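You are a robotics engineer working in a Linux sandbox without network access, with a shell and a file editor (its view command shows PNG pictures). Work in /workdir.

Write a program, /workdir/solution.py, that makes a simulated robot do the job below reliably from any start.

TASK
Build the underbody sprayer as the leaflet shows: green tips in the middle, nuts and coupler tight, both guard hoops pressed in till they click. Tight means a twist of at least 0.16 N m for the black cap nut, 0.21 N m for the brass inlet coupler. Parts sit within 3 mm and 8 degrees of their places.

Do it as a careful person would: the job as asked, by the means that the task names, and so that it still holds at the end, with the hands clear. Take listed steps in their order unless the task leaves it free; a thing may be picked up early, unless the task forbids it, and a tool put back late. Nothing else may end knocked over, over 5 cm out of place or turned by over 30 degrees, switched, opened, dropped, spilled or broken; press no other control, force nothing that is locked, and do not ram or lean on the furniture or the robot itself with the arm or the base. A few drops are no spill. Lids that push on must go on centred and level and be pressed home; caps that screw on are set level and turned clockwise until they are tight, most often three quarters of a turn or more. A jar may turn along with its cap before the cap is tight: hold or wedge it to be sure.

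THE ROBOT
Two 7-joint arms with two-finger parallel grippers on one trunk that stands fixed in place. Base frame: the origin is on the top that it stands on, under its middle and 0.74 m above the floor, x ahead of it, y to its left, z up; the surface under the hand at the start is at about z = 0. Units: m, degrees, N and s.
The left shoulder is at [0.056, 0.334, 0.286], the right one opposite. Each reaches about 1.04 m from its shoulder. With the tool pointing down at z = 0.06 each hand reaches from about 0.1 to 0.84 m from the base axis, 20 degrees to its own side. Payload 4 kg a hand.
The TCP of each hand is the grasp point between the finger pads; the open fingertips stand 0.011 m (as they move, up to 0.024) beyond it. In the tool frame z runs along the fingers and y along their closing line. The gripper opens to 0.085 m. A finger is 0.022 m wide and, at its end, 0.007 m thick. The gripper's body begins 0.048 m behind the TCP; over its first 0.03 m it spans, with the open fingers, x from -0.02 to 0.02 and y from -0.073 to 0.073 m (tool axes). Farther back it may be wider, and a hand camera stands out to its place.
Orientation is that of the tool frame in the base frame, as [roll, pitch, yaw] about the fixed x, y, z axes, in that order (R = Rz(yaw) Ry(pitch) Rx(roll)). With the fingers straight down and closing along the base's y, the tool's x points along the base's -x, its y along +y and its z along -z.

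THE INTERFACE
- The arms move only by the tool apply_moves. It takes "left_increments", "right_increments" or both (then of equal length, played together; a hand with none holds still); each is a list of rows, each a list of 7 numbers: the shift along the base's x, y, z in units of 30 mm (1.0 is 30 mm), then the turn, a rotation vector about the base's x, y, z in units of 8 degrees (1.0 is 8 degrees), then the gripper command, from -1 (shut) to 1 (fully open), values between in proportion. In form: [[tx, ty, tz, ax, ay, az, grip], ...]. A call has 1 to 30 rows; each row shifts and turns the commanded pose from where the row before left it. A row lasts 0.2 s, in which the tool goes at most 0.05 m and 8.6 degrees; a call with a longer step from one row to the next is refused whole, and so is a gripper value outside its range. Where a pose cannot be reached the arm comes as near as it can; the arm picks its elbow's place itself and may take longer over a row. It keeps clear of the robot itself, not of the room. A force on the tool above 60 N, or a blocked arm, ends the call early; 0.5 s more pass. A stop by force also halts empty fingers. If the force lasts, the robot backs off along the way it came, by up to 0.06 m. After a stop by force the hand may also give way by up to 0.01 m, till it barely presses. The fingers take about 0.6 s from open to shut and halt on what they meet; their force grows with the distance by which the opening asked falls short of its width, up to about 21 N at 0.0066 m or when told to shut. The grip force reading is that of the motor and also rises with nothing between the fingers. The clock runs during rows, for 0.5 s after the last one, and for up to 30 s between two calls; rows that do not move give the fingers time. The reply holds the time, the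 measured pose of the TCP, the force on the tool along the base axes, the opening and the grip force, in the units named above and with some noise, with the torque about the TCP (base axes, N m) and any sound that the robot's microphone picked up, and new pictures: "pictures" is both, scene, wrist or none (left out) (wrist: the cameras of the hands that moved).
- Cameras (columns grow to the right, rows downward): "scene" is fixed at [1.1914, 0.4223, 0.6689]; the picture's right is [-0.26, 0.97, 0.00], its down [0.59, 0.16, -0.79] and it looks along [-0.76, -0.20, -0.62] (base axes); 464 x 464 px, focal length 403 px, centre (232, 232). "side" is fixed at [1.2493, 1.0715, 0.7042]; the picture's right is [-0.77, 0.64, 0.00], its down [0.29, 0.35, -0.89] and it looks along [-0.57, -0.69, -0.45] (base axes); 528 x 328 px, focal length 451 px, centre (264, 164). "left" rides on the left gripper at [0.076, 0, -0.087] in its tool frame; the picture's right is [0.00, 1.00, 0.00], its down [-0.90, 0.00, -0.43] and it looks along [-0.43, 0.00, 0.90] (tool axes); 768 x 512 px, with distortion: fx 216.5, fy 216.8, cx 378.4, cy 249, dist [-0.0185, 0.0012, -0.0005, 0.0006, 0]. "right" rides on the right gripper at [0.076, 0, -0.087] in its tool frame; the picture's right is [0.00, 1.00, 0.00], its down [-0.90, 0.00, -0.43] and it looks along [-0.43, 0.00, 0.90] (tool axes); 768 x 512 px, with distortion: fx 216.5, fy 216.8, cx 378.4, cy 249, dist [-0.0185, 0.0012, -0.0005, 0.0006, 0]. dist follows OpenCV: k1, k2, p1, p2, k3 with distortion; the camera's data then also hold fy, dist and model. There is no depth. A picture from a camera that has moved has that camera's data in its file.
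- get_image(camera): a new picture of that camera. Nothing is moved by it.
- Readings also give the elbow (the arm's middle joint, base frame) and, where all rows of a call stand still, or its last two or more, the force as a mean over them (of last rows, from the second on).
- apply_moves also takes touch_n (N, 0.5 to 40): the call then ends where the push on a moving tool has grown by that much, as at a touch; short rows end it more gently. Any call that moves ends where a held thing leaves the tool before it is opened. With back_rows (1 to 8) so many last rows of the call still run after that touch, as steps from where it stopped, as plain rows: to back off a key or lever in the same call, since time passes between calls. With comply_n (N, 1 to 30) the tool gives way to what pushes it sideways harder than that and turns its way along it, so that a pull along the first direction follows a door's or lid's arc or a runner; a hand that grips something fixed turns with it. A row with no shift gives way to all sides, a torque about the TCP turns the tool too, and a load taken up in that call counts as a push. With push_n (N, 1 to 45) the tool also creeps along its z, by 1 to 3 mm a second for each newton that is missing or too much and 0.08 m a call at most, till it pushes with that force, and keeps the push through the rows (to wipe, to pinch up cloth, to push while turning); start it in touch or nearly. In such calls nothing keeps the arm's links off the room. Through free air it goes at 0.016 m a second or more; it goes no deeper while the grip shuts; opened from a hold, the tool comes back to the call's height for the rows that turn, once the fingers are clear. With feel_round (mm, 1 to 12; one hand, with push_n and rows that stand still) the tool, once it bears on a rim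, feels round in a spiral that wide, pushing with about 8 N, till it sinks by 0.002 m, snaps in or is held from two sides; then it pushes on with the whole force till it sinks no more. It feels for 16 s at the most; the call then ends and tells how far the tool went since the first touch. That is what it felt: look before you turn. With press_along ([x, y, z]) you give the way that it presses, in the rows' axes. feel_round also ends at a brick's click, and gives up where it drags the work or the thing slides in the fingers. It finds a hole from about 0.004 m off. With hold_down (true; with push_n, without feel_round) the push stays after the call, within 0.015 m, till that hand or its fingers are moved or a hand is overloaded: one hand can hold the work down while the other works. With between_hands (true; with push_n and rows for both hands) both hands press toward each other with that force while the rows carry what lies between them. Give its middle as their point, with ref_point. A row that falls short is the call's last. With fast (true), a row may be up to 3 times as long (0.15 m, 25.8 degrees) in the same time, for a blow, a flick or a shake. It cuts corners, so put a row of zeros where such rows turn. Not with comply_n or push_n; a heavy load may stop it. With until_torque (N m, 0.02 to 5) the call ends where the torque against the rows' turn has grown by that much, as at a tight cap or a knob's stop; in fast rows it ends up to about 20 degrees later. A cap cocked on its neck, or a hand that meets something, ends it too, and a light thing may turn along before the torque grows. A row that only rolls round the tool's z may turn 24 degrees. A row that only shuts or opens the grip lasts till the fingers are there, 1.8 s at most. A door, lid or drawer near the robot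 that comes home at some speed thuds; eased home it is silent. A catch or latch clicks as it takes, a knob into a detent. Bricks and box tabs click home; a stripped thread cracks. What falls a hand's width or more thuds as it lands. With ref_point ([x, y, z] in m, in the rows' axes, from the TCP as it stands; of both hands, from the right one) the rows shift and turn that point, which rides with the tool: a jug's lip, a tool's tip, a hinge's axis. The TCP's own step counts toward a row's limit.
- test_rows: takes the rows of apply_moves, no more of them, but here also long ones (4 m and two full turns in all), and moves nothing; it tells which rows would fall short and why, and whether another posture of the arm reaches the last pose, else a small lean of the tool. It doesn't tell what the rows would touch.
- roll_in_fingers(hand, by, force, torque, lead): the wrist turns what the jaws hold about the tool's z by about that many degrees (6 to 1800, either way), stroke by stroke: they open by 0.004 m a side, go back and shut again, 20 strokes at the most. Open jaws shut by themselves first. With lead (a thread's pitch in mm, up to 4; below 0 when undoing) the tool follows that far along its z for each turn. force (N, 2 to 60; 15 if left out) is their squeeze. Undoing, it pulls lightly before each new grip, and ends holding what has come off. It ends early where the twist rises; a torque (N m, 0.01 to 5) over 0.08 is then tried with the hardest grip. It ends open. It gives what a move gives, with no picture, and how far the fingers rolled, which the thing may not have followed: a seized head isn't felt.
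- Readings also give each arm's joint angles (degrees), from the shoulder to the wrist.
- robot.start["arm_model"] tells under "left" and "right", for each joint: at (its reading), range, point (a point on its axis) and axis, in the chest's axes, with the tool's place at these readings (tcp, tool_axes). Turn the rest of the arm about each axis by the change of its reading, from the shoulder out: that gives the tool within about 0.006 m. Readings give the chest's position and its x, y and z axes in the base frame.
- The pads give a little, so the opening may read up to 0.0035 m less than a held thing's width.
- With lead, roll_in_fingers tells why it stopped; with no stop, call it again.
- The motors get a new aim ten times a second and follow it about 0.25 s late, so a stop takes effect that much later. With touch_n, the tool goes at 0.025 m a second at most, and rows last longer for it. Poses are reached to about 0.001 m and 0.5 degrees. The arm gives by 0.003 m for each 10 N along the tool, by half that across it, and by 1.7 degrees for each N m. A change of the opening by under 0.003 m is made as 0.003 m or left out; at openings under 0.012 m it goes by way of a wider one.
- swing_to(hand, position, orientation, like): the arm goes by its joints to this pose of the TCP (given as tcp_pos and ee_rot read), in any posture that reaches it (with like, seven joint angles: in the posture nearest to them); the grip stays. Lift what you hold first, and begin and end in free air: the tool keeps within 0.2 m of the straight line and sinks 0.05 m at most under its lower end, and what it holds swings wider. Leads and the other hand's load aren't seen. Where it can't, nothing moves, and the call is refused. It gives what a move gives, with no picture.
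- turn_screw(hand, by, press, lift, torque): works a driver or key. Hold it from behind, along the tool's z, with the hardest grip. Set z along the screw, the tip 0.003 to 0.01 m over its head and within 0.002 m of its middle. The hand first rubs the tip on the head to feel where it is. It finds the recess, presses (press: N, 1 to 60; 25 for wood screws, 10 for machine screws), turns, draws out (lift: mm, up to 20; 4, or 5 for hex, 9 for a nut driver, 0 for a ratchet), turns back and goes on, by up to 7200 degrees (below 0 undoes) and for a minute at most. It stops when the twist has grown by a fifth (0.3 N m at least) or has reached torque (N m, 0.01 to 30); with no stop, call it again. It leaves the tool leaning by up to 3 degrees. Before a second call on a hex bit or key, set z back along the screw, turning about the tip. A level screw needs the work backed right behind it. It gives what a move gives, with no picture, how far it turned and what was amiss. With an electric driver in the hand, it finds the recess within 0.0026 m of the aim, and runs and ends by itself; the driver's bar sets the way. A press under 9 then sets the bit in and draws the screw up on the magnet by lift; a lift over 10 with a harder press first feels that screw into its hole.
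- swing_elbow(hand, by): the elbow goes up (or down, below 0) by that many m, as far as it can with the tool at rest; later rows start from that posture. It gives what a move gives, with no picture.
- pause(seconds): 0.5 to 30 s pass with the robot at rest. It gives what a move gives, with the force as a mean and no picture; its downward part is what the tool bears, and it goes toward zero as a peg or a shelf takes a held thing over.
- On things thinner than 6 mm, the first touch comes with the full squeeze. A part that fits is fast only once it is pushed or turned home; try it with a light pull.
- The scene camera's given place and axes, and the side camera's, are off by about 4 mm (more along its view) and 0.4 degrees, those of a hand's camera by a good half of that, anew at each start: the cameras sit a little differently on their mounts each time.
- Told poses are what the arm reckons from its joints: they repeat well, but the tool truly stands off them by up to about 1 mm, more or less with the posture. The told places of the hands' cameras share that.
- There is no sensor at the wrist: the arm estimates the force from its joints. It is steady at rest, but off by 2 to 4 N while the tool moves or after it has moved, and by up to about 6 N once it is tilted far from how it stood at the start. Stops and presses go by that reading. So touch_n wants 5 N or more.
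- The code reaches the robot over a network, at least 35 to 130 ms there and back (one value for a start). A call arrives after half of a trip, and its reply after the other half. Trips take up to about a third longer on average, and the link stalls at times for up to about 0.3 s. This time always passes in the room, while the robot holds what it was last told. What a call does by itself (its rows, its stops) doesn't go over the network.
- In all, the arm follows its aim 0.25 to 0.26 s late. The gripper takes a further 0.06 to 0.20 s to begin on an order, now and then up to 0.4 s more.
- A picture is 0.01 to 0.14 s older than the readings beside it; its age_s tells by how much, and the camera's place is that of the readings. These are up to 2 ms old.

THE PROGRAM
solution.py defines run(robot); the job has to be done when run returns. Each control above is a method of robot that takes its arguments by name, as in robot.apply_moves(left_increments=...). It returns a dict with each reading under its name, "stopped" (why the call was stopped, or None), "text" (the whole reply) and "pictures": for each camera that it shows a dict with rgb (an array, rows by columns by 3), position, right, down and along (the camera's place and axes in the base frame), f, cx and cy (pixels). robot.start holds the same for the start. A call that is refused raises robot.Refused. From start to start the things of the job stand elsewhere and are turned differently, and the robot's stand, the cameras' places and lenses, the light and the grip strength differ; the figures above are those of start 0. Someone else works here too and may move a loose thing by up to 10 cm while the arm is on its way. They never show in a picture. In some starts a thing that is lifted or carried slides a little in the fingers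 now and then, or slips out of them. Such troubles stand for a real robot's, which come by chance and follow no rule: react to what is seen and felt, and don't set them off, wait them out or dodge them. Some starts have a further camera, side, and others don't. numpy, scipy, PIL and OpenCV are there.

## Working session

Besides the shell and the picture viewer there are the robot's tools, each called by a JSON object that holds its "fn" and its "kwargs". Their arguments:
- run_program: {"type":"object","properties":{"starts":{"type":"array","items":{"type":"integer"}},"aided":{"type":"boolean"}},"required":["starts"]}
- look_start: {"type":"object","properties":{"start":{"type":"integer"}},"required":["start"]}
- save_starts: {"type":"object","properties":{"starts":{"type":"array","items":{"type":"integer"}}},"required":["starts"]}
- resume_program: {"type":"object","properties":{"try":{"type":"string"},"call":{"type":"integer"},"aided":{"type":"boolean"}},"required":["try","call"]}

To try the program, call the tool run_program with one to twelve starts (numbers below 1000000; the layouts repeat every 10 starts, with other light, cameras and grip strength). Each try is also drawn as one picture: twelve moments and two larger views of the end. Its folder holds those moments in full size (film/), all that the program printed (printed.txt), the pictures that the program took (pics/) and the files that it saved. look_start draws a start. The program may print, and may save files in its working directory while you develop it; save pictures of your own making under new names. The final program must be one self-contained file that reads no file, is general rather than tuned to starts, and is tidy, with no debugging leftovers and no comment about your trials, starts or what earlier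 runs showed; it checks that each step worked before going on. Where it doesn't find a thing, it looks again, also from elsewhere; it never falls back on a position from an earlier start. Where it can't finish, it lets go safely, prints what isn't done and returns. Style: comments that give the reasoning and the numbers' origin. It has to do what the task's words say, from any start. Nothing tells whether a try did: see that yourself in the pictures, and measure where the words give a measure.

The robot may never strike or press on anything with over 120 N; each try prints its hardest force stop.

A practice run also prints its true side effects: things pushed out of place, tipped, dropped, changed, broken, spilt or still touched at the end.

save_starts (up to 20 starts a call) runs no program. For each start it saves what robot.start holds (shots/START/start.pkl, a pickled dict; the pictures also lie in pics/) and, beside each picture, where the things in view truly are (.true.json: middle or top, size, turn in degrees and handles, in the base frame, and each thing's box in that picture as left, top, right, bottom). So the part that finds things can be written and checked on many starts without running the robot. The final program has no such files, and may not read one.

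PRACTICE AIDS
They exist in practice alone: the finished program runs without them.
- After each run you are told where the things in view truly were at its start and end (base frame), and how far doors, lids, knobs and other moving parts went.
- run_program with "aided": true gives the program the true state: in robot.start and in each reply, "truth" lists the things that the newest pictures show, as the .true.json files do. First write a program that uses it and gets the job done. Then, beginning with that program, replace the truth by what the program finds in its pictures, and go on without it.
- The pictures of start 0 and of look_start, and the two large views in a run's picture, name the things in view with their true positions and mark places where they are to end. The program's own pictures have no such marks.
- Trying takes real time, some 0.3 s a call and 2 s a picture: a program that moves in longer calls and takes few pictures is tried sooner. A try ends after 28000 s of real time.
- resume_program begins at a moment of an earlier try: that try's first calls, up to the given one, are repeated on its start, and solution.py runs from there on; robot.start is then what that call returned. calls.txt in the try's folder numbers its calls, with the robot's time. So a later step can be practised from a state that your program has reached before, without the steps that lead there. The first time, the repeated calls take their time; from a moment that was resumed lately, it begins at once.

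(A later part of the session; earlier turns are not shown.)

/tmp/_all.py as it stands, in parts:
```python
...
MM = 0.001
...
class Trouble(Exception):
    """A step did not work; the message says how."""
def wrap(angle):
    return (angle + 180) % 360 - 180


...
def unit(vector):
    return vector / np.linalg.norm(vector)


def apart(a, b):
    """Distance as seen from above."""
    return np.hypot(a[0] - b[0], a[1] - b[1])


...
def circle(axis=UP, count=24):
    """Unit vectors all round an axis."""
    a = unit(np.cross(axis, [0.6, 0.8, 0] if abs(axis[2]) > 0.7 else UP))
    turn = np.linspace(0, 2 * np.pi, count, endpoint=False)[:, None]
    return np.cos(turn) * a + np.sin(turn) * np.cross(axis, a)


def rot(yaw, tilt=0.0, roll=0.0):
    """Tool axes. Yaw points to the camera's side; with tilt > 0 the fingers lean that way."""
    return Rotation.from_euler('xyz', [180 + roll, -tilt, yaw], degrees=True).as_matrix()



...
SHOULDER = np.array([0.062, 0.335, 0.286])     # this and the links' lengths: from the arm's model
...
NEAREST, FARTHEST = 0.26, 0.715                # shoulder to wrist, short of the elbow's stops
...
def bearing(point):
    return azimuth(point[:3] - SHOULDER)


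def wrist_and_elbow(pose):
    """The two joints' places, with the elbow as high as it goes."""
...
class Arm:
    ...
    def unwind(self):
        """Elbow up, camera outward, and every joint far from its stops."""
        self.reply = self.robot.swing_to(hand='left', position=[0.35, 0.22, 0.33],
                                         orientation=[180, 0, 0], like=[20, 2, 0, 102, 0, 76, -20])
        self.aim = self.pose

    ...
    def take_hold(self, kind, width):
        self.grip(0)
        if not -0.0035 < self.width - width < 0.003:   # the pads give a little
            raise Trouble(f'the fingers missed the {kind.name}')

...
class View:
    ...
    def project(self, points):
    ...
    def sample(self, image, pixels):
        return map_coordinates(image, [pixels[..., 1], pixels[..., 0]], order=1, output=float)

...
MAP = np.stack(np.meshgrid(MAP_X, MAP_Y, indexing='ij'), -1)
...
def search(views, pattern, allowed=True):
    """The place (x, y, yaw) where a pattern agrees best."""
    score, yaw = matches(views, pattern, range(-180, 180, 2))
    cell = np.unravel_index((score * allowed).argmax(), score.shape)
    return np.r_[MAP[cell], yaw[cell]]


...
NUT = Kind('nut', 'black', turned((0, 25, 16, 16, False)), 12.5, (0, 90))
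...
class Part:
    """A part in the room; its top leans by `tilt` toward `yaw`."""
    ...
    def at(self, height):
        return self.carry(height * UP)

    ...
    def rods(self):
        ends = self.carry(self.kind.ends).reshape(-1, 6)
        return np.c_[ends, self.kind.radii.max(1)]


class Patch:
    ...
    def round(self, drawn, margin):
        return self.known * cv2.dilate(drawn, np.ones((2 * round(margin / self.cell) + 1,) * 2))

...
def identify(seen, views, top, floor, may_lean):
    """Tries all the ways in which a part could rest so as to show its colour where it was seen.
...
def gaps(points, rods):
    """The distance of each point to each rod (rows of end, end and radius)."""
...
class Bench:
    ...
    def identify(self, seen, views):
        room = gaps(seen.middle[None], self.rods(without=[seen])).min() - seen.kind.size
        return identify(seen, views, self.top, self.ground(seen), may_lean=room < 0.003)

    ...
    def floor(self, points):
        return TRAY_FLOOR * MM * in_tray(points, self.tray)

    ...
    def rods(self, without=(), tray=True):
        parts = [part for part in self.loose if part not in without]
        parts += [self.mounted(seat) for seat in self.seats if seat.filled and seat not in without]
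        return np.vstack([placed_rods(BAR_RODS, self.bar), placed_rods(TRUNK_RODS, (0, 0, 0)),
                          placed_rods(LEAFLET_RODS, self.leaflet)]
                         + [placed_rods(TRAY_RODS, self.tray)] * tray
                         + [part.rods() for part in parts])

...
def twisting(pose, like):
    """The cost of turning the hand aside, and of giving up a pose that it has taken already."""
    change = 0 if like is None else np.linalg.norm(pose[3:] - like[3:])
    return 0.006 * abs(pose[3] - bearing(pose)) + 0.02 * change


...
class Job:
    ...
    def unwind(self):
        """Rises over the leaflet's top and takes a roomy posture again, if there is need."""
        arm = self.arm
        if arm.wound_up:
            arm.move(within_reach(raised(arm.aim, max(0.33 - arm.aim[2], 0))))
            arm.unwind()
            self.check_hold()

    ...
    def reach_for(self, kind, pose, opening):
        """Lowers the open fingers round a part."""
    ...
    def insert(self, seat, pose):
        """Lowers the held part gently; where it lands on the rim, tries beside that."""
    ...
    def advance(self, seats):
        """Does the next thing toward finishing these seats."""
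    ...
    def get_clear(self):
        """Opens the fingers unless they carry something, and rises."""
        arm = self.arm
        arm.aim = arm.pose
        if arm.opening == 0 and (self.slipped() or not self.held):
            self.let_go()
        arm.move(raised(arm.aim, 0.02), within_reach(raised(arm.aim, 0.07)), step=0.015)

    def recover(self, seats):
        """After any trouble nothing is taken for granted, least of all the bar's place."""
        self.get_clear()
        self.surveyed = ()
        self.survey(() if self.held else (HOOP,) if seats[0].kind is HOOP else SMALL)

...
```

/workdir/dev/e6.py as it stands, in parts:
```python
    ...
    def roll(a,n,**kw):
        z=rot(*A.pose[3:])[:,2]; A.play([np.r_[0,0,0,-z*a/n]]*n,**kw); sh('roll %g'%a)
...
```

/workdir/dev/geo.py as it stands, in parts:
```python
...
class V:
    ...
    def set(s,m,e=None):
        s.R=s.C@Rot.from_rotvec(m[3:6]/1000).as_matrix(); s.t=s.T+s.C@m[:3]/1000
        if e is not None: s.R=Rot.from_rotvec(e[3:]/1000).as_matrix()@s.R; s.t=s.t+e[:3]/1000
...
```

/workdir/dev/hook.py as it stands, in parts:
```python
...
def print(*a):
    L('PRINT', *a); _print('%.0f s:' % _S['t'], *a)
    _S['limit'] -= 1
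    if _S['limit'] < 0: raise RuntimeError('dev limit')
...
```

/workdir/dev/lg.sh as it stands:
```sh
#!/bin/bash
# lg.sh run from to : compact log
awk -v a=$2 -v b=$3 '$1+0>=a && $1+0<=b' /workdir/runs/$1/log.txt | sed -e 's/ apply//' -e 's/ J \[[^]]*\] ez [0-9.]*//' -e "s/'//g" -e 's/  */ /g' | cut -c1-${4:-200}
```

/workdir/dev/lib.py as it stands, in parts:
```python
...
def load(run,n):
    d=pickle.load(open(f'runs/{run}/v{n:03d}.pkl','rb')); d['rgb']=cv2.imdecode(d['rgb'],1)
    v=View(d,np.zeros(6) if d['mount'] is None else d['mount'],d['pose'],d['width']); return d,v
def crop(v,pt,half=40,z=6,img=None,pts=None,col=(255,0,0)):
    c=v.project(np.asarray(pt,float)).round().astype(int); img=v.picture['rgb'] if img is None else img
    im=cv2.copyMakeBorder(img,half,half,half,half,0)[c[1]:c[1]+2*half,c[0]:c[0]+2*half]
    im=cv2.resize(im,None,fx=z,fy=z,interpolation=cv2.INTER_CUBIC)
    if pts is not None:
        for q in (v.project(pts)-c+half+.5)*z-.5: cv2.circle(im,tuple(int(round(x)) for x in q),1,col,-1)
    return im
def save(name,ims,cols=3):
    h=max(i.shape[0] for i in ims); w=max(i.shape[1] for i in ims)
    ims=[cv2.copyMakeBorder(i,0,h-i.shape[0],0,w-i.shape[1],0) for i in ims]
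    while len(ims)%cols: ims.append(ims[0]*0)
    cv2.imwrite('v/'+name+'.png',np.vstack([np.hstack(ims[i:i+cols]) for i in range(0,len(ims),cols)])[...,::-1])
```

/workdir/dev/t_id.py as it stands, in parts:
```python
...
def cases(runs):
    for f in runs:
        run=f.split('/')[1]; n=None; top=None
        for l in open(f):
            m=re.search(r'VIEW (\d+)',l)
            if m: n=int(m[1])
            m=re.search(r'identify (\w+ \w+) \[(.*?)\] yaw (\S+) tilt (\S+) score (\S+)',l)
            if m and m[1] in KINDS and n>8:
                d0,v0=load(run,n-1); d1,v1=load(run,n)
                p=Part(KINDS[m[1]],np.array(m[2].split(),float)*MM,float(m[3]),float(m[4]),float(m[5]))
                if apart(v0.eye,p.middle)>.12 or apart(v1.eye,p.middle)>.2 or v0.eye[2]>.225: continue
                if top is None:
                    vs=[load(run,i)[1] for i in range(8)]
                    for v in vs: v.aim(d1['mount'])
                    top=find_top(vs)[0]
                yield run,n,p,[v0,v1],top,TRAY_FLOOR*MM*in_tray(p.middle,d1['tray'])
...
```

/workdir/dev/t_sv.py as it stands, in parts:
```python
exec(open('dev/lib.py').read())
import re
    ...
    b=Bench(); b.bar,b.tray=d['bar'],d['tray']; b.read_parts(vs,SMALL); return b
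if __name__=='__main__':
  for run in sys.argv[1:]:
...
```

```bash
cd /workdir && echo ---111; grep -v '  #\|VIEW\|edges' runs/032_start111/log.txt | awk '($1>770 && $1<830 && /nut|DROP/) || ($1>1395 && $1<1600)' | cut -c1-210; echo ---113; grep -v '  #\|VIEW\|edges' runs/032_start113/log.txt | awk '($1>690 && $1<900 && /nut|DROP|INS/)' | cut -c1-210
```

```text
---111
 771.7 REPLAN black nut [708.4 344.8 12.5] yaw 0 tilt 0 score 0.85 pose [708.4 344.8 31.9 0.0 0.0 0.0] open 42.0 cost 0.0
 773.3 identify black nut [708.5 344.5 12.5] yaw 0 tilt 0 score 0.91
 783.2 DROPPED black nut 708.8 344.4 70.4 0.1 0.1 0.1
 803.8     black nut [700.4 146.7 16.5] yaw 0 tilt 0 score 0.80
 803.8     black nut [668.8 168.8 16.5] yaw 0 tilt 0 score 0.84
 803.8     black nut [694.3 81.7 16.5] yaw 0 tilt 0 score 0.91
 803.8     black nut [664.2 351.5 15.9] yaw -0 tilt 90 score 0.86
 803.8 TAKE black nut [694.3 81.7 16.5] yaw 0 tilt 0 score 0.91 pose [694.3 81.7 35.9 -20.0 0.0 0.0] open 42.0 cost 0.0 for (-132, -12)
 811.4 REPLAN black nut [694.0 81.4 16.5] yaw 0 tilt 0 score 0.91 pose [694.0 81.4 35.9 -20.0 0.0 0.0] open 42.0 cost 0.0
 813.0 identify black nut [694.1 81.4 16.5] yaw 0 tilt 0 score 0.92
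 820.8 PUT black nut (-132, -12)
 824.4 INHAND black nut shift -0.0 -0.1 -0.0 score 0.92 TRUE off 0.4 0.0 0.0 tilt 0
 824.4 LOCATE black nut [528.1 276.1 86.5] yaw -173 tilt 0 score 0.00 off bar model 0.2 -0.2 0.0
1400.5 SETDOWN black nut [424.0 104.0 12.5] yaw 147 tilt 0 score 0.00
1415.2 TAKE black nut [424.0 104.0 12.5] yaw 147 tilt 0 score 0.00 pose [426.4 102.6 33.1 -30.0 -7.0 0.0] open 42.0 cost 0.4 for (132, -12)
1417.1 REPLAN black nut [423.7 104.1 12.5] yaw 147 tilt 0 score 0.00 pose [426.1 102.7 33.1 -30.0 -7.0 0.0] open 42.0 cost 0.4
1418.8 identify black nut [423.8 104.0 12.5] yaw 147 tilt 0 score 0.91
1426.2 PUT black nut (132, -12)
1429.3 INHAND black nut shift -1.2 -1.0 -0.0 score 0.93 TRUE off 0.4 -0.1 -0.0 tilt 180
1429.3 SEEN None
1429.3 SEEN yellow tip [261.5 244.8 91.5] yaw -174 tilt 0 score 0.79
1429.3 LOCATE black nut [260.9 245.2 86.5] yaw -174 tilt 0 score 0.00 off bar model 0.7 -0.3 0.0
1510.1 INSERTED False above rest 75.5 nudge -1.8 -1.3
1510.1 PRINT Trying again: the black nut would not go in.
1516.3 INHAND black nut shift -1.6 0.3 0.0 score 0.96 TRUE off 0.3 0.3 -0.9 tilt 173
1521.1 INHAND black nut shift 0.9 -0.5 -0.0 score 0.95 TRUE off 1.4 -0.4 -0.9 tilt 173
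1523.9 INHAND black nut shift -0.5 0.4 0.0 score 0.96 TRUE off 0.1 -1.0 -0.0 tilt 168
1523.9 best 160 [   0.3926    0.2454 -173.9484] [] share 0.53
1523.9 SURVEY bar [   0.3926    0.2454 -173.9484] tray [ 0.7218  0.168  -0.5592] leaflet [   0.313   -0.013 -176.   ] mount [ 0.4931  0.8109  1.3663 -2.0198  1.4698 -1.0352]
1523.9 SETDOWN black nut [448.0 80.0 12.5] yaw 147 tilt 0 score 0.00
1545.1 best 160 [   0.3927    0.2457 -173.8827] [] share 0.55
1551.9 best 270 [  0.7216   0.1683 359.3812] [] share 0.62
1551.9 SURVEY bar [   0.3927    0.2457 -173.8827] tray [  0.7216   0.1683 359.3812] leaflet [   0.313   -0.013 -176.   ] mount [ 0.4931  0.8109  1.3663 -2.0198  1.4698 -1.0352]
1551.9     black nut [448.0 79.5 12.5] yaw 0 tilt 0 score 0.89
1551.9 TAKE black nut [448.0 79.5 12.5] yaw 0 tilt 0 score 0.89 pose [450.4 78.1 33.1 -30.0 -7.0 0.0] open 42.0 cost 0.4 for (132, -12)
1557.4 REPLAN black nut [448.1 79.3 12.5] yaw 0 tilt 0 score 0.89 pose [450.5 77.9 33.1 -30.0 -7.0 0.0] open 42.0 cost 0.4
1558.9 identify black nut [447.8 79.3 12.5] yaw 0 tilt 0 score 0.89
1566.5 PUT black nut (132, -12)
1569.6 INHAND black nut shift -1.7 -1.2 -0.0 score 0.92 TRUE off 0.4 -0.4 0.1 tilt 179
1569.6 SEEN None
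1569.6 SEEN yellow tip [259.6 243.7 91.5] yaw -174 tilt 0 score 0.77
1569.6 LOCATE black nut [259.9 243.7 86.5] yaw -174 tilt 0 score 0.00 off bar model -0.3 0.1 0.0
---113
 692.4 TAKE black nut [666.2 212.8 16.5] yaw 0 tilt 0 score 0.93 pose [666.2 212.8 35.9 -10.0 0.0 0.0] open 42.0 cost 0.0 for (-132, -12)
 697.0 REPLAN black nut [666.1 212.5 16.5] yaw 0 tilt 0 score 0.93 pose [666.1 212.5 35.9 -10.0 0.0 0.0] open 42.0 cost 0.0
 698.6 identify black nut [666.0 212.5 16.5] yaw 0 tilt 0 score 0.92
 705.6 PUT black nut (-132, -12)
 710.0 DROPPED black nut 592.3 206.6 123.8 26.4 0.2 -0.1
 732.5     black nut [687.2 74.2 16.5] yaw 0 tilt 0 score 0.79
 732.5     black nut [690.4 106.8 16.5] yaw 0 tilt 0 score 0.76
 732.5     black nut [591.9 162.2 12.5] yaw 0 tilt 0 score 0.90
 732.5     black nut [646.1 326.3 12.5] yaw 0 tilt 0 score 0.86
 732.5 TAKE black nut [591.9 162.2 12.5] yaw 0 tilt 0 score 0.90 pose [591.9 162.2 31.9 -20.0 0.0 0.0] open 42.0 cost 0.0 for (-132, -12)
 741.9 REPLAN black nut [591.6 162.1 12.5] yaw 0 tilt 0 score 0.90 pose [591.6 162.1 31.9 -20.0 0.0 0.0] open 42.0 cost 0.0
 743.6 identify black nut [591.8 161.9 12.5] yaw 0 tilt 0 score 0.85
 750.6 PUT black nut (-132, -12)
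 754.1 INHAND black nut shift -0.1 0.9 0.0 score 0.93 TRUE off 0.8 -0.1 -0.7 tilt 179
 754.1 LOCATE black nut [529.3 271.3 86.5] yaw -165 tilt 0 score 0.00 off bar model -0.0 0.7 0.0
 834.2 INSERTED False above rest 74.2 nudge -0.9 -0.7
 834.2 PRINT Trying again: the black nut would not go in.
 841.0 INHAND black nut shift -4.6 -0.4 -0.0 score 0.94 TRUE off -0.5 -0.1 -4.5 tilt 180
 845.7 INHAND black nut shift -3.3 0.1 0.0 score 0.97 TRUE off 0.3 0.0 -4.1 tilt 180
 848.4 INHAND black nut shift -3.4 -0.2 -0.0 score 0.91 TRUE off -0.2 -0.9 -4.7 tilt 175
 848.4     black nut [687.2 74.2 16.5] yaw 0 tilt 0 score 0.79
 848.4     black nut [690.4 106.8 16.5] yaw 0 tilt 0 score 0.76
 848.4     black nut [646.1 326.3 12.5] yaw 0 tilt 0 score 0.86
 848.4 SETDOWN black nut [448.0 80.0 12.5] yaw -33 tilt 0 score 0.00
 875.2     black nut [687.0 72.9 16.5] yaw 0 tilt 0 score 0.80
 875.2     black nut [690.5 108.8 16.5] yaw 0 tilt 0 score 0.82
 875.2     black nut [645.6 325.8 12.5] yaw 0 tilt 0 score 0.87
 875.2     black nut [448.8 80.3 12.5] yaw 0 tilt 0 score 0.87
 875.2 TAKE black nut [448.8 80.3 12.5] yaw 0 tilt 0 score 0.87 pose [448.8 80.3 31.9 -30.0 0.0 0.0] open 42.0 cost 0.0 for (-132, -12)
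 883.4 REPLAN black nut [448.2 80.4 12.5] yaw 0 tilt 0 score 0.87 pose [448.2 80.4 31.9 -30.0 0.0 0.0] open 42.0 cost 0.0
 884.9 identify black nut [448.3 80.3 12.5] yaw 0 tilt 0 score 0.88
 892.1 PUT black nut (-132, -12)
 895.8 INHAND black nut shift 0.4 0.6 0.0 score 0.93 TRUE off 0.8 0.4 -0.4 tilt 180
 895.8 LOCATE black nut [529.6 269.8 86.5] yaw -165 tilt 0 score 0.00 off bar model -0.4 0.6 0.0
```

```bash
cd /workdir && echo ---110; dev/lg.sh 032_start110 445 465 220 | cut -c1-220; grep 'TAKE red\|REPLAN red\|identify red\|  red str' runs/032_start110/log.txt | cut -c1-200
```

```text
---110
 445.1 #237 24 {touch_n: 6} p [274.0 295.4 102.1 -9.9 -6.9 0.0] F [-0.1, 0.7, 1.3] Mz 0.14 w 18.7 STOP stopped in row 24 (left hand): the force on the tool changed by as much as was asked; the commanded pose now l 
 445.1 INSERTED True above rest 0.6 nudge 0.3 0.5
 446.1 #238 1 p [274.0 295.5 102.1 -9.9 -6.9 0.0] F [-0.1, 0.5, 1.0] Mz 0.13 w 26.9 
 447.6 #239 5 p [273.6 294.8 147.3 -9.9 -6.6 0.0] F [-0.2, 0.7, -0.5] Mz -0.15 w 26.9 
 449.1 #240 4 p [185.8 309.8 179.6 -10.0 -6.8 -0.2] F [0.7, 0.6, 0.7] Mz 0.14 w 26.9 
 449.1 VIEW 52
 449.1 SEEN blue strainer [271.2 296.1 83.0] yaw 171 tilt 0 score 0.83
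 449.1 DONE blue strainer (132, -12) turned 0
 449.1 TAKE red strainer [666.0 50.1 14.0] yaw -146 tilt 83 score 0.77 pose [656.1 43.4 28.8 34.4 48.0 0.0] open 28.6 cost 4.6 -> red strainer [424.0 32.0 27.5] yaw 140 tilt 0 score 0.00 tool [-40. -35. 0.] for (0, 46)
 453.6 #242 14 p [633.5 27.6 65.7 34.4 20.9 0.2] F [-2.1, 0.3, 0.2] Mz 0.06 w 40.2 
 453.6 VIEW 53
 453.6 edges 270 [ 0.7187 0.1701 -0.0579] share 0.64
 453.6 REPLAN red strainer [666.0 50.1 14.0] yaw -146 tilt 83 score 0.77 pose [656.1 43.4 28.8 34.4 48.0 0.0] open 28.6 cost 4.7 -> red strainer [424.0 32.0 27.5] yaw 140 tilt 0 score 0.00 tool [-40. -35. 0.]
 455.8 #244 5 p [655.7 43.6 74.4 34.2 48.0 0.1] F [-1.1, 0.6, 2.4] Mz 0.07 w 40.2 
 455.8 VIEW 54
 455.8 identify red strainer [665.3 50.4 14.0] yaw -151 tilt 83 score 0.88
 455.8 REPLAN red strainer [665.3 50.4 14.0] yaw -151 tilt 83 score 0.77 pose [654.8 44.6 28.8 29.1 48.0 0.0] open 28.6 cost 4.7 -> red strainer [424.0 32.0 27.5] yaw 140 tilt 0 score 0.00 tool [-40. -35. 0.]
 458.3 #246 1 p [654.6 44.2 74.3 28.9 48.0 0.3] F [-1.8, 1.4, 1.9] Mz 0.04 w 28.9 
 461.4 #247 11 {touch_n: 8} p [655.1 44.2 35.6 29.3 48.2 -0.4] F [-2.5, 0.7, 2.8] Mz -0.13 w 28.9 STOP stopped in row 11 (left hand): the force on the tool changed by as much as was asked; the commanded pose now l 
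 462.8 #248 3 {touch_n: 8} p [654.7 44.1 35.6 29.2 48.1 -0.2] F [-1.5, 0.8, 2.8] Mz 0.03 w 29.3 STOP stopped in row 3 (left hand): the force on the tool changed by as much as was asked; the commanded pose now li 
 462.8 PRINT Trying again: the fingers met something beside the red strainer.
 464.8 #249 7 p [654.4 45.6 105.4 28.6 47.6 0.7] F [-2.1, 0.1, 1.7] Mz 0.08 w 28.9 
  34.2     red strainer [757.5 3.6 27.5] yaw 0 tilt 0 score 0.86
  65.7     red strainer [757.5 3.6 27.5] yaw 0 tilt 0 score 0.86
 211.1 TAKE red strainer [757.5 3.6 27.5] yaw 0 tilt 0 score 0.86 pose [752.5 6.5 46.9 -30.0 14.0 0.0] open 28.6 cost 0.9 for (0, 46)
 213.1 REPLAN red strainer [757.4 3.6 27.5] yaw 0 tilt 0 score 0.86 pose [752.5 6.5 46.9 -30.0 14.0 0.0] open 28.6 cost 0.9
 214.6 identify red strainer [757.5 3.8 27.5] yaw 0 tilt 0 score 0.79
 299.0     red strainer [666.0 50.1 14.0] yaw -146 tilt 83 score 0.77
 449.1 TAKE red strainer [666.0 50.1 14.0] yaw -146 tilt 83 score 0.77 pose [656.1 43.4 28.8 34.4 48.0 0.0] open 28.6 cost 4.6 -> red strainer [424.0 32.0 27.5] yaw 140 tilt 0 score 0.00 tool [-40. -3
 453.6 REPLAN red strainer [666.0 50.1 14.0] yaw -146 tilt 83 score 0.77 pose [656.1 43.4 28.8 34.4 48.0 0.0] open 28.6 cost 4.7 -> red strainer [424.0 32.0 27.5] yaw 140 tilt 0 score 0.00 tool [-40. 
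 455.8 identify red strainer [665.3 50.4 14.0] yaw -151 tilt 83 score 0.88
 455.8 REPLAN red strainer [665.3 50.4 14.0] yaw -151 tilt 83 score 0.77 pose [654.8 44.6 28.8 29.1 48.0 0.0] open 28.6 cost 4.7 -> red strainer [424.0 32.0 27.5] yaw 140 tilt 0 score 0.00 tool [-40. 
 484.3     red strainer [666.2 50.0 14.0] yaw -146 tilt 83 score 0.77
 484.3 TAKE red strainer [666.2 50.0 14.0] yaw -146 tilt 83 score 0.77 pose [656.2 43.2 28.8 34.1 48.0 0.0] open 28.6 cost 4.7 -> red strainer [424.0 32.0 27.5] yaw 140 tilt 0 score 0.00 tool [-40. -3
 495.3 REPLAN red strainer [666.2 50.0 14.0] yaw -146 tilt 83 score 0.77 pose [656.2 43.2 28.8 34.1 48.0 0.0] open 28.6 cost 4.7 -> red strainer [424.0 32.0 27.5] yaw 140 tilt 0 score 0.00 tool [-40. 
 498.3 identify red strainer [665.3 50.9 14.0] yaw -151 tilt 83 score 0.87
 498.3 REPLAN red strainer [665.3 50.9 14.0] yaw -151 tilt 83 score 0.77 pose [654.9 45.0 28.8 29.4 48.0 0.0] open 28.6 cost 4.6 -> red strainer [424.0 32.0 27.5] yaw 140 tilt 0 score 0.00 tool [-40. 
 526.6     red strainer [666.0 50.1 14.0] yaw -146 tilt 83 score 0.79
 526.6 TAKE red strainer [666.0 50.1 14.0] yaw -146 tilt 83 score 0.79 pose [656.0 43.5 28.8 33.7 48.0 0.0] open 28.6 cost 4.6 -> red strainer [424.0 32.0 27.5] yaw 140 tilt 0 score 0.00 tool [-40. -3
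 537.6 REPLAN red strainer [666.0 50.1 14.0] yaw -146 tilt 83 score 0.79 pose [656.0 43.5 28.8 33.7 48.0 0.0] open 28.6 cost 4.6 -> red strainer [424.0 32.0 27.5] yaw 140 tilt 0 score 0.00 tool [-40. 
 539.9 identify red strainer [665.3 50.6 14.0] yaw -151 tilt 83 score 0.87
 539.9 REPLAN red strainer [665.3 50.6 14.0] yaw -151 tilt 83 score 0.79 pose [654.8 44.7 28.8 29.2 48.0 0.0] open 28.6 cost 4.6 -> red strainer [424.0 32.0 27.5] yaw 140 tilt 0 score 0.00 tool [-40. 
 568.8     red strainer [666.0 49.8 14.0] yaw -144 tilt 83 score 0.75
 568.8 TAKE red strainer [666.0 49.8 14.0] yaw -144 tilt 83 score 0.75 pose [656.3 42.8 28.8 35.9 48.0 0.0] open 28.6 cost 4.7 -> red strainer [424.0 32.0 27.5] yaw 140 tilt 0 score 0.00 tool [-40. -3
 579.3 REPLAN red strainer [666.0 49.8 14.0] yaw -144 tilt 83 score 0.75 pose [656.3 42.8 28.8 35.9 48.0 0.0] open 28.6 cost 4.7 -> red strainer [424.0 32.0 27.5] yaw 140 tilt 0 score 0.00 tool [-40. 
 581.6 identify red strainer [665.3 50.5 14.0] yaw -152 tilt 83 score 0.88
 581.6 REPLAN red strainer [665.3 50.5 14.0] yaw -152 tilt 83 score 0.75 pose [654.8 44.7 28.8 28.5 48.0 0.0] open 28.6 cost 4.7 -> red strainer [424.0 32.0 27.5] yaw 140 tilt 0 score 0.00 tool [-40. 
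 609.5     red strainer [666.1 50.3 14.0] yaw -148 tilt 83 score 0.78
 609.5 TAKE red strainer [666.1 50.3 14.0] yaw -148 tilt 83 score 0.78 pose [656.0 43.9 28.8 32.3 48.0 0.0] open 28.6 cost 4.6 -> red strainer [424.0 32.0 27.5] yaw 140 tilt 0 score 0.00 tool [-40. -3
 620.1 REPLAN red strainer [666.1 50.3 14.0] yaw -148 tilt 83 score 0.78 pose [656.0 43.9 28.8 32.3 48.0 0.0] open 28.6 cost 4.6 -> red strainer [424.0 32.0 27.5] yaw 140 tilt 0 score 0.00 tool [-40. 
 622.3 identify red strainer [665.4 50.4 14.0] yaw -150 tilt 83 score 0.88
 622.3 REPLAN red strainer [665.4 50.4 14.0] yaw -150 tilt 83 score 0.78 pose [655.0 44.5 28.8 29.6 48.0 0.0] open 28.6 cost 4.6 -> red strainer [424.0 32.0 27.5] yaw 140 tilt 0 score 0.00 tool [-40. 
 650.9     red strainer [665.8 49.6 14.0] yaw -146 tilt 83 score 0.76
 650.9 TAKE red strainer [665.8 49.6 14.0] yaw -146 tilt 83 score 0.76 pose [655.8 43.0 28.8 33.8 48.0 0.0] open 28.6 cost 4.6 -> red strainer [424.0 32.0 27.5] yaw 140 tilt 0 score 0.00 tool [-40. -3
 660.8 REPLAN red strainer [665.8 49.6 14.0] yaw -146 tilt 83 score 0.76 pose [655.8 43.0 28.8 33.8 48.0 0.0] open 28.6 cost 4.6 -> red strainer [424.0 32.0 27.5] yaw 140 tilt 0 score 0.00 tool [-40. 
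 663.1 identify red strainer [665.4 50.2 14.0] yaw -150 tilt 83 score 0.87
 663.1 REPLAN red strainer [665.4 50.2 14.0] yaw -150 tilt 83 score 0.76 pose [655.0 44.3 28.8 29.6 48.0 0.0] open 28.6 cost 4.7 -> red strainer [424.0 32.0 27.5] yaw 140 tilt 0 score 0.00 tool [-40. 
 691.6     red strainer [666.0 49.7 14.0] yaw -147 tilt 83 score 0.77
 691.6 TAKE red strainer [666.0 49.7 14.0] yaw -147 tilt 83 score 0.77 pose [656.0 43.1 28.8 33.4 48.0 0.0] open 28.6 cost 4.6 -> red strainer [424.0 32.0 27.5] yaw 140 tilt 0 score 0.00 tool [-40. -3
 702.6 REPLAN red strainer [666.0 49.7 14.0] yaw -147 tilt 83 score 0.77 pose [656.0 43.1 28.8 33.4 48.0 0.0] open 28.6 cost 4.6 -> red strainer [424.0 32.0 27.5] yaw 140 tilt 0 score 0.00 tool [-40. 
 704.9 identify red strainer [665.5 50.4 14.0] yaw -150 tilt 83 score 0.86
 704.9 REPLAN red strainer [665.5 50.4 14.0] yaw -150 tilt 83 score 0.77 pose [655.1 44.4 28.8 29.9 48.0 0.0] open 28.6 cost 4.6 -> red strainer [424.0 32.0 27.5] yaw 140 tilt 0 score 0.00 tool [-40. 
 733.6     red strainer [666.4 50.0 14.0] yaw -148 tilt 83 score 0.78
 733.6 TAKE red strainer [666.4 50.0 14.0] yaw -148 tilt 83 score 0.78 pose [656.2 43.6 28.8 32.5 48.0 0.0] open 28.6 cost 4.6 -> red strainer [424.0 32.0 27.5] yaw 140 tilt 0 score 0.00 tool [-40. -3
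 745.3 REPLAN red strainer [666.4 50.0 14.0] yaw -148 tilt 83 score 0.78 pose [656.2 43.6 28.8 32.5 48.0 0.0] open 28.6 cost 4.6 -> red strainer [424.0 32.0 27.5] yaw 140 tilt 0 score 0.00 tool [-40. 
 747.6 identify red strainer [665.6 50.3 14.0] yaw -151 tilt 83 score 0.88
 747.6 REPLAN red strainer [665.6 50.3 14.0] yaw -151 tilt 83 score 0.78 pose [655.2 44.4 28.8 29.4 48.0 0.0] open 28.6 cost 4.5 -> red strainer [424.0 32.0 27.5] yaw 140 tilt 0 score 0.00 tool [-40. 
 769.7 TAKE red strainer [424.0 32.0 27.5] yaw 140 tilt 0 score 0.00 pose [424.0 32.0 46.8 -40.0 0.0 0.0] open 28.6 cost 0.0 for (0, 46)
 771.8 REPLAN red strainer [425.6 34.0 27.5] yaw 140 tilt 0 score 0.00 pose [425.6 34.0 46.8 -40.0 0.0 0.0] open 28.6 cost 0.0
 773.3 identify red strainer [425.6 34.0 27.5] yaw 140 tilt 0 score 0.84
```

```bash
cd /workdir && awk '$1>651 && $1<673' runs/032_start119/log.txt | grep '#' | sed 's/.*#\([0-9]*\).* p \(\[[^]]*\]\).*J \(\[[^]]*\]\) ez \([0-9.]*\)\(.*\)/\1 \2 \3 \4 \5/' | cut -c1-260; cat > dev/t_flip.py <<'E'
exec(open('dev/lib.py').read())
import re,os
def nut_cases(f):
    run=f.split('/')[1]; n=None
    for l in open(f):
        m=re.search(r'VIEW (\d+)',l)
        if m: n=int(m[1])
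        m=re.search(r'identify black nut \[(.*?)\] yaw (\S+) tilt (\S+) score (\S+)',l)
        if m and n>8:
            d0,v0=load(run,n-1); d1,v1=load(run,n)
            p=Part(NUT,np.array(m[1].split(),float)*MM,float(m[2]),float(m[3]),float(m[4]))
            if apart(v0.eye,p.middle)>.12 or apart(v1.eye,p.middle)>.2 or v0.eye[2]>.225: continue
            T=[t for t in d1['truth'] or [] if 'nut' in t['name']]
            t=min(T,key=lambda t:np.linalg.norm(t['centre']-p.middle))['tilt'] if T else 0
            yield run,n,p,v0,v1,t
if __name__=='__main__':
    ims=[]
    for f in sys.argv[1:]:
        seen=set()
        for run,n,p,v0,v1,t in nut_cases(f):
            k=(round(t/90),p.middle[2]>.014)
            if k in seen: continue
            seen.add(k)
            for v in v0,v1:
                im=crop(v,p.middle,half=34,z=4); im=(255*(im/255)**.6).astype(np.uint8); cv2.putText(im,f'{run[-3:]} {n} t{t}',(3,16),0,.55,(255,0,0),2); ims.append(im)
    save('a',ims,6)
E
python3 dev/t_flip.py runs/032_start11{1,3}/log.txt
```

```text
328 [438.4 -15.2 71.2 -11.4 48.0 -0.1] [86, 48, 33, 129, -38, -25, -19] 0.57   
329 [138.5 -151.0 82.7 -81.0 -34.8 0.0] [82, 64, 3, 51, -2, 100, 2] 0.47   
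330 [139.0 -150.4 46.0 -81.0 -34.8 0.0] [82, 67, 3, 52, -2, 96, 2] 0.45   
331 [138.7 -151.1 39.7 -81.0 -35.0 0.0] [82, 68, 3, 51, -2, 96, 2] 0.45  STOP stopped in row 11 (left hand): the force on the tool changed by as much as was asked; the commanded pose now l 
332 [138.7 -150.7 39.7 -81.0 -35.0 0.0] [82, 68, 3, 51, -2, 96, 2] 0.45   
333 [138.5 -151.0 85.2 -81.0 -34.9 0.0] [82, 64, 3, 51, -2, 100, 2] 0.47   
334 [139.1 -150.6 221.6 -80.9 -34.9 0.0] [81, 57, 2, 40, -1, 118, 1] 0.52   
335 [139.3 -150.3 225.0 -80.8 -34.5 0.3] [82, 56, 5, 41, -2, 117, 2] 0.52   
336 [171.8 -116.3 215.0 -80.1 -30.3 0.2] [79, 48, 5, 58, -1, 105, 5] 0.57   
337 [171.8 -116.2 238.5 -80.1 -30.3 0.2] [79, 47, 5, 55, -1, 108, 5] 0.57   
338 [171.8 -116.1 238.3 -80.1 -30.3 0.2] [79, 47, 5, 55, -1, 108, 5] 0.57   
339 [171.8 -116.1 238.3 -80.1 -30.3 0.2] [79, 47, 5, 55, -1, 108, 5] 0.57   
```

View /workdir/v/a.png

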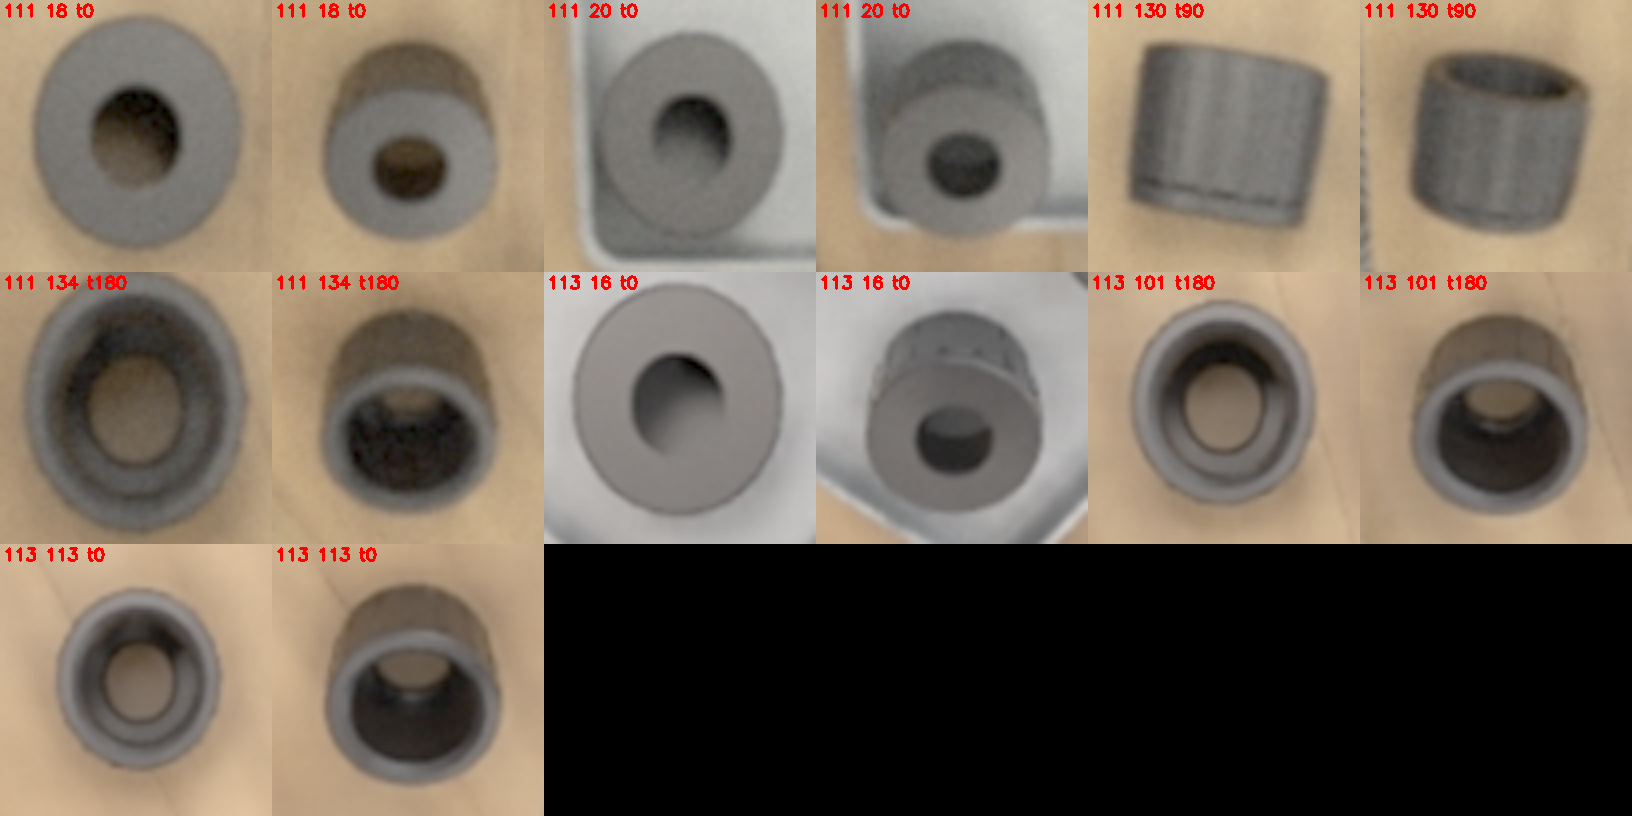

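```bash
cd /workdir && python3 - <<'E'
import sys; sys.path.insert(0,'dev'); from sub import sub
# ---- wrist bend
sub('1','''def reachable(pose):
    """Keeps some 10 degrees from the stops of the wrist's bend, and 50 from those of its roll."""
    wrist, elbow = wrist_and_elbow(pose)
    bend = np.degrees(np.arccos(np.clip(unit(wrist - elbow) @ rot(*pose[3:])[:, 2], -1, 1)))
    return (NEAREST <= np.linalg.norm(wrist - SHOULDER) <= FARTHEST and 12 < bend < 108
            and apart(wrist, SHOULDER) > 0.11
            and abs(pose[3] - bearing(wrist)) <= 122 and abs(pose[3]) < 172)


def within_reach(pose):
    """The pose, drawn in if it is too far and raised if it is too near the shoulder."""
    pose = pose.copy()
''','''def wrist_bend(pose):
    wrist, elbow = wrist_and_elbow(pose)
    return np.degrees(np.arccos(np.clip(unit(wrist - elbow) @ rot(*pose[3:])[:, 2], -1, 1)))


def reachable(pose):
    """Keeps some 10 degrees from the stops of the wrist's bend, and 50 from those of its roll."""
    wrist, _ = wrist_and_elbow(pose)
    return (NEAREST <= np.linalg.norm(wrist - SHOULDER) <= FARTHEST
            and apart(wrist, SHOULDER) > 0.11 and abs(pose[3] - bearing(wrist)) <= 122
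            and abs(pose[3]) < 172 and 12 < wrist_bend(pose) < 108)


def within_reach(pose):
    """The pose, drawn in if it is too far and raised if it is too near the shoulder.

    The hand comes upright where its lean would bend the wrist to its stop.
    """
    upright = pose * [1, 1, 1, 1, 0, 0]
    pose = upright if wrist_bend(pose) > max(wrist_bend(upright), 112) else pose.copy()
''')
sub('6','''    A part that topples may roll, so places near the table's edge are the last choice.
    """
    cells = MAP[::8, ::8][bench.room[::8, ::8] > 0.045]
''','''    A part that topples may roll, so places near the table's edge are the last choice.
    Those beside the trunk and under the parked hand are left out.
    """
    cells = MAP[::8, ::8][((bench.room > 0.045) & (MAP[..., 0] > 0.22))[::8, ::8]]
''')
sub('8','''    def unwind(self):
        """Rises over the leaflet's top and takes a roomy posture again, if there is need."""
        arm = self.arm
        if arm.wound_up:
''','''    def unwind(self, stuck=False):
        """Rises over the leaflet's top and takes a roomy posture again, if there is need."""
        arm = self.arm
        if stuck or arm.wound_up:
''')
sub('8','''    def recover(self, seats):
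        """After any trouble nothing is taken for granted, least of all the bar's place."""
        self.get_clear()
''','''    def recover(self, seats, stuck):
        """After any trouble nothing is taken for granted, least of all the bar's place."""
        self.get_clear()
        self.unwind(stuck)
''')
sub('8','''        troubles, lost = 0, False
''','''        troubles = in_a_row = 0
''')
sub('8','''                if lost:
                    self.recover(seats)
                else:
                    self.advance(seats)
                lost = False
''','''                if in_a_row:
                    self.recover(seats, stuck=in_a_row > 1)
                else:
                    self.advance(seats)
                in_a_row = 0
''')
sub('8','''troubles, lost = troubles + 1, True''','''troubles, in_a_row = troubles + 1, in_a_row + 1''')
# ---- failed grasps
sub('5','''        self.loose = []

    def open_seats''','''        self.loose = []
        self.misses = []   # poses of the grasps that have failed

    def open_seats''')
sub('6','''def twisting(pose, like):
    """The cost of turning the hand aside, and of giving up a pose that it has taken already."""
    change = 0 if like is None else np.linalg.norm(pose[3:] - like[3:])
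    return 0.006 * abs(pose[3] - bearing(pose)) + 0.02 * change
''','''def awkwardness(bench, pose, like):
    """The cost of turning the hand aside, of leaving a pose it has, and of repeating a miss."""
    change = 0 if like is None else np.linalg.norm(pose[3:] - like[3:])
    misses = sum((abs(pose - miss) < [0.012] * 3 + [13] * 3).all() for miss in bench.misses)
    return 0.006 * abs(pose[3] - bearing(pose)) + 0.02 * change + 5 * misses
''')
sub('6','''            cost = 0.06 * abs(tilt) + 300 * (higher + 0.005 - spare) + twisting(pose, like)
''','''            cost = (0.06 * abs(tilt) + 300 * (higher + 0.005 - spare)
                    + awkwardness(bench, pose, like))
''')
sub('6','''+ twisting(pose, like))''','''+ awkwardness(bench, pose, like))''')
sub('8','''        self.reach_for(part.kind, grasp.pose, grasp.opening)
        arm.take_hold(part.kind, grasp.width)
''','''        bench.misses.append(grasp.pose)   # until it has worked
        self.reach_for(part.kind, grasp.pose, grasp.opening)
        arm.take_hold(part.kind, grasp.width)
        bench.misses.pop()
''')
# ---- thin rim
sub('5','''        room = np.c_[gaps(points, rods), points[:, 2] - self.floor(points) + MM]
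''','''        room = gaps(points, rods)
        room[(room < 0) & (rods[:, 6] < 0.002)] *= 4   # a cut through the tray's thin rim is no graze
        room = np.c_[room, points[:, 2] - self.floor(points) + MM]
''')
# ---- nut's ends
sub('4','''def best_views(''','''def right_way_round(nut, before, views):
    """A nut's outline is the same from both ends.

    Standing, its top is as bright 10.5 mm from the middle as at the edge; its bore is far darker.
    Lying, it is taken to point the way it was laid.
    """
    if not nut.upright:
        return replace(nut, yaw=nut.yaw + 180 * (abs(wrap(nut.yaw - before.yaw)) > 90))
    inner, outer = (sum(np.median(view.sample(view.light, view.project(nut.at(0.025) + r * circle())))
                        for view in views) for r in (0.0105, 0.0143))
    return replace(nut, tilt=180) if inner < 0.8 * outer else nut


def best_views(''')
sub('8','''        found = bench.identify(part, [above, self.view()])
        if found.score < 0.45 or apart(found.middle, part.middle) > 0.006:
            raise Trouble(f'the {part.kind.name} is not where it was')
''','''        views = [above, self.view()]
        found = bench.identify(part, views)
        if found.score < 0.45 or apart(found.middle, part.middle) > 0.006:
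            raise Trouble(f'the {part.kind.name} is not where it was')
        if part.kind is NUT:
            found = right_way_round(found, part, views)
''')
E
cat > /tmp/f.py <<'E'
exec(open('dev/t_flip.py').read().split("if __name__")[0])
for f in sys.argv[1:]:
    out=[]
    for run,n,p,v0,v1,t in nut_cases(f):
        if not p.upright: continue
        r=[[np.median(v.sample(v.light,v.project(p.at(.025)+r*circle()))) for r in(.0105,.0143)] for v in (v0,v1)]; r=np.array(r)
        out.append('%s%.2f/%.2f'%('*' if t>90 else '',*(r[:,0]/r[:,1])))
    print(f[5:17],' '.join(out),flush=True)
E
(python3 /tmp/f.py runs/032*/log.txt > /tmp/a.txt) & python3 /tmp/f.py runs/028*/log.txt runs/023*/log.txt > /tmp/b.txt; wait; cat /tmp/a.txt /tmp/b.txt
```

```text
032_start110 1.01/0.97 1.02/0.97 1.01/1.01 0.98/1.03 1.02/1.07 1.02/1.01
032_start111 1.02/0.95 1.01/0.96 1.02/0.98 1.04/0.98 1.03/1.01 1.00/1.05 1.02/1.01 *0.47/0.36 0.44/0.40 *0.44/0.37 0.43/0.36 *0.41/0.41 *0.45/0.36
032_start112 1.01/1.02 1.01/1.03 1.02/1.02 1.00/1.00 1.00/1.00
032_start113 1.02/0.99 1.03/0.98 1.01/0.99 *0.47/0.35 0.45/0.41 0.45/0.42 0.44/0.39 1.02/1.03 1.06/1.00 1.02/1.02 *0.43/0.39 *0.46/0.47
032_start114 1.00/0.99 1.04/1.00 1.04/1.00 1.02/1.02 1.01/1.00 1.03/1.02
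032_start115 1.03/0.99 1.00/1.03 1.01/1.00
032_start116 1.01/1.00 1.01/1.02 1.02/1.01 1.00/0.99 1.01/1.01 1.01/1.02 1.02/0.99
032_start117 1.02/1.03 1.01/1.02 1.00/1.01 1.01/0.99 1.01/0.91 1.02/1.04 1.01/0.97
032_start118 1.01/1.00 1.00/0.99 1.00/1.01 1.01/1.01 1.02/0.98 1.02/0.99 1.01/1.03
032_start119 1.01/1.02 1.02/1.01 1.02/1.00
032_start126 1.03/1.01 1.02/1.02 0.99/1.00 1.01/1.02
032_start127 1.03/0.99 1.01/0.96 1.02/1.01 1.02/0.99 1.01/0.96 1.02/1.00
028_start71/ 1.01/1.00 1.02/1.03 1.03/1.04 1.08/1.03
028_start72/ 1.00/0.99 1.03/1.00 1.01/1.02 1.01/1.03
028_start73/ 1.02/0.99 1.01/1.02 1.03/1.02 1.02/0.98
028_start74/ 1.02/1.00 1.01/1.01 1.01/1.02 1.01/1.01
028_start75/ 1.00/1.02 0.99/1.02 1.04/1.03 0.99/1.03
028_start76/ 1.00/0.99 1.04/0.94 1.02/0.97 1.02/0.94
028_start78/ 1.01/0.98 0.98/1.02 0.99/1.04 1.00/1.02
028_start79/ 1.02/0.97 1.00/0.98 1.02/0.98 1.03/1.05
028_start80/ 0.99/1.02 1.00/1.03 1.01/0.95 0.99/1.00
028_start86/ 1.01/1.01 1.00/1.02 1.02/1.04 1.03/1.02
028_start87/ 1.05/1.01 1.01/1.01 1.01/1.02 1.02/0.99
028_start88/ 1.01/0.95 1.01/0.98 0.98/1.00 0.98/0.99
023_start60/ 0.99/1.00 1.02/0.99 1.00/0.99 0.99/0.97
023_start61/ 1.02/1.01 1.01/0.99 1.03/0.99 1.05/1.03
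023_start62/ 1.02/0.96 1.01/0.98 1.00/1.00 1.02/0.99 0.99/1.00
023_start63/ 1.04/0.99 1.01/0.99 1.03/1.01 1.02/1.01
023_start64/ 1.02/1.00 1.00/1.01 1.02/1.02 1.02/1.01
023_start65/ 1.00/1.03 1.01/1.01 1.02/1.02 1.01/1.00
023_start66/ 1.02/0.99 1.00/1.04 1.01/1.00 1.02/1.00
023_start67/ 1.03/1.02 1.02/1.02 1.02/1.02 1.01/1.03 1.03/1.00 1.01/1.01 1.03/1.01 1.00/1.03 1.02/1.00 1.01/1.02 1.03/1.00 1.01/1.02
023_start68/ 1.03/0.98 1.02/0.94 1.00/1.00 1.03/0.98
023_start69/ 1.01/0.99 1.01/1.04 0.98/1.02 1.00/1.03
```

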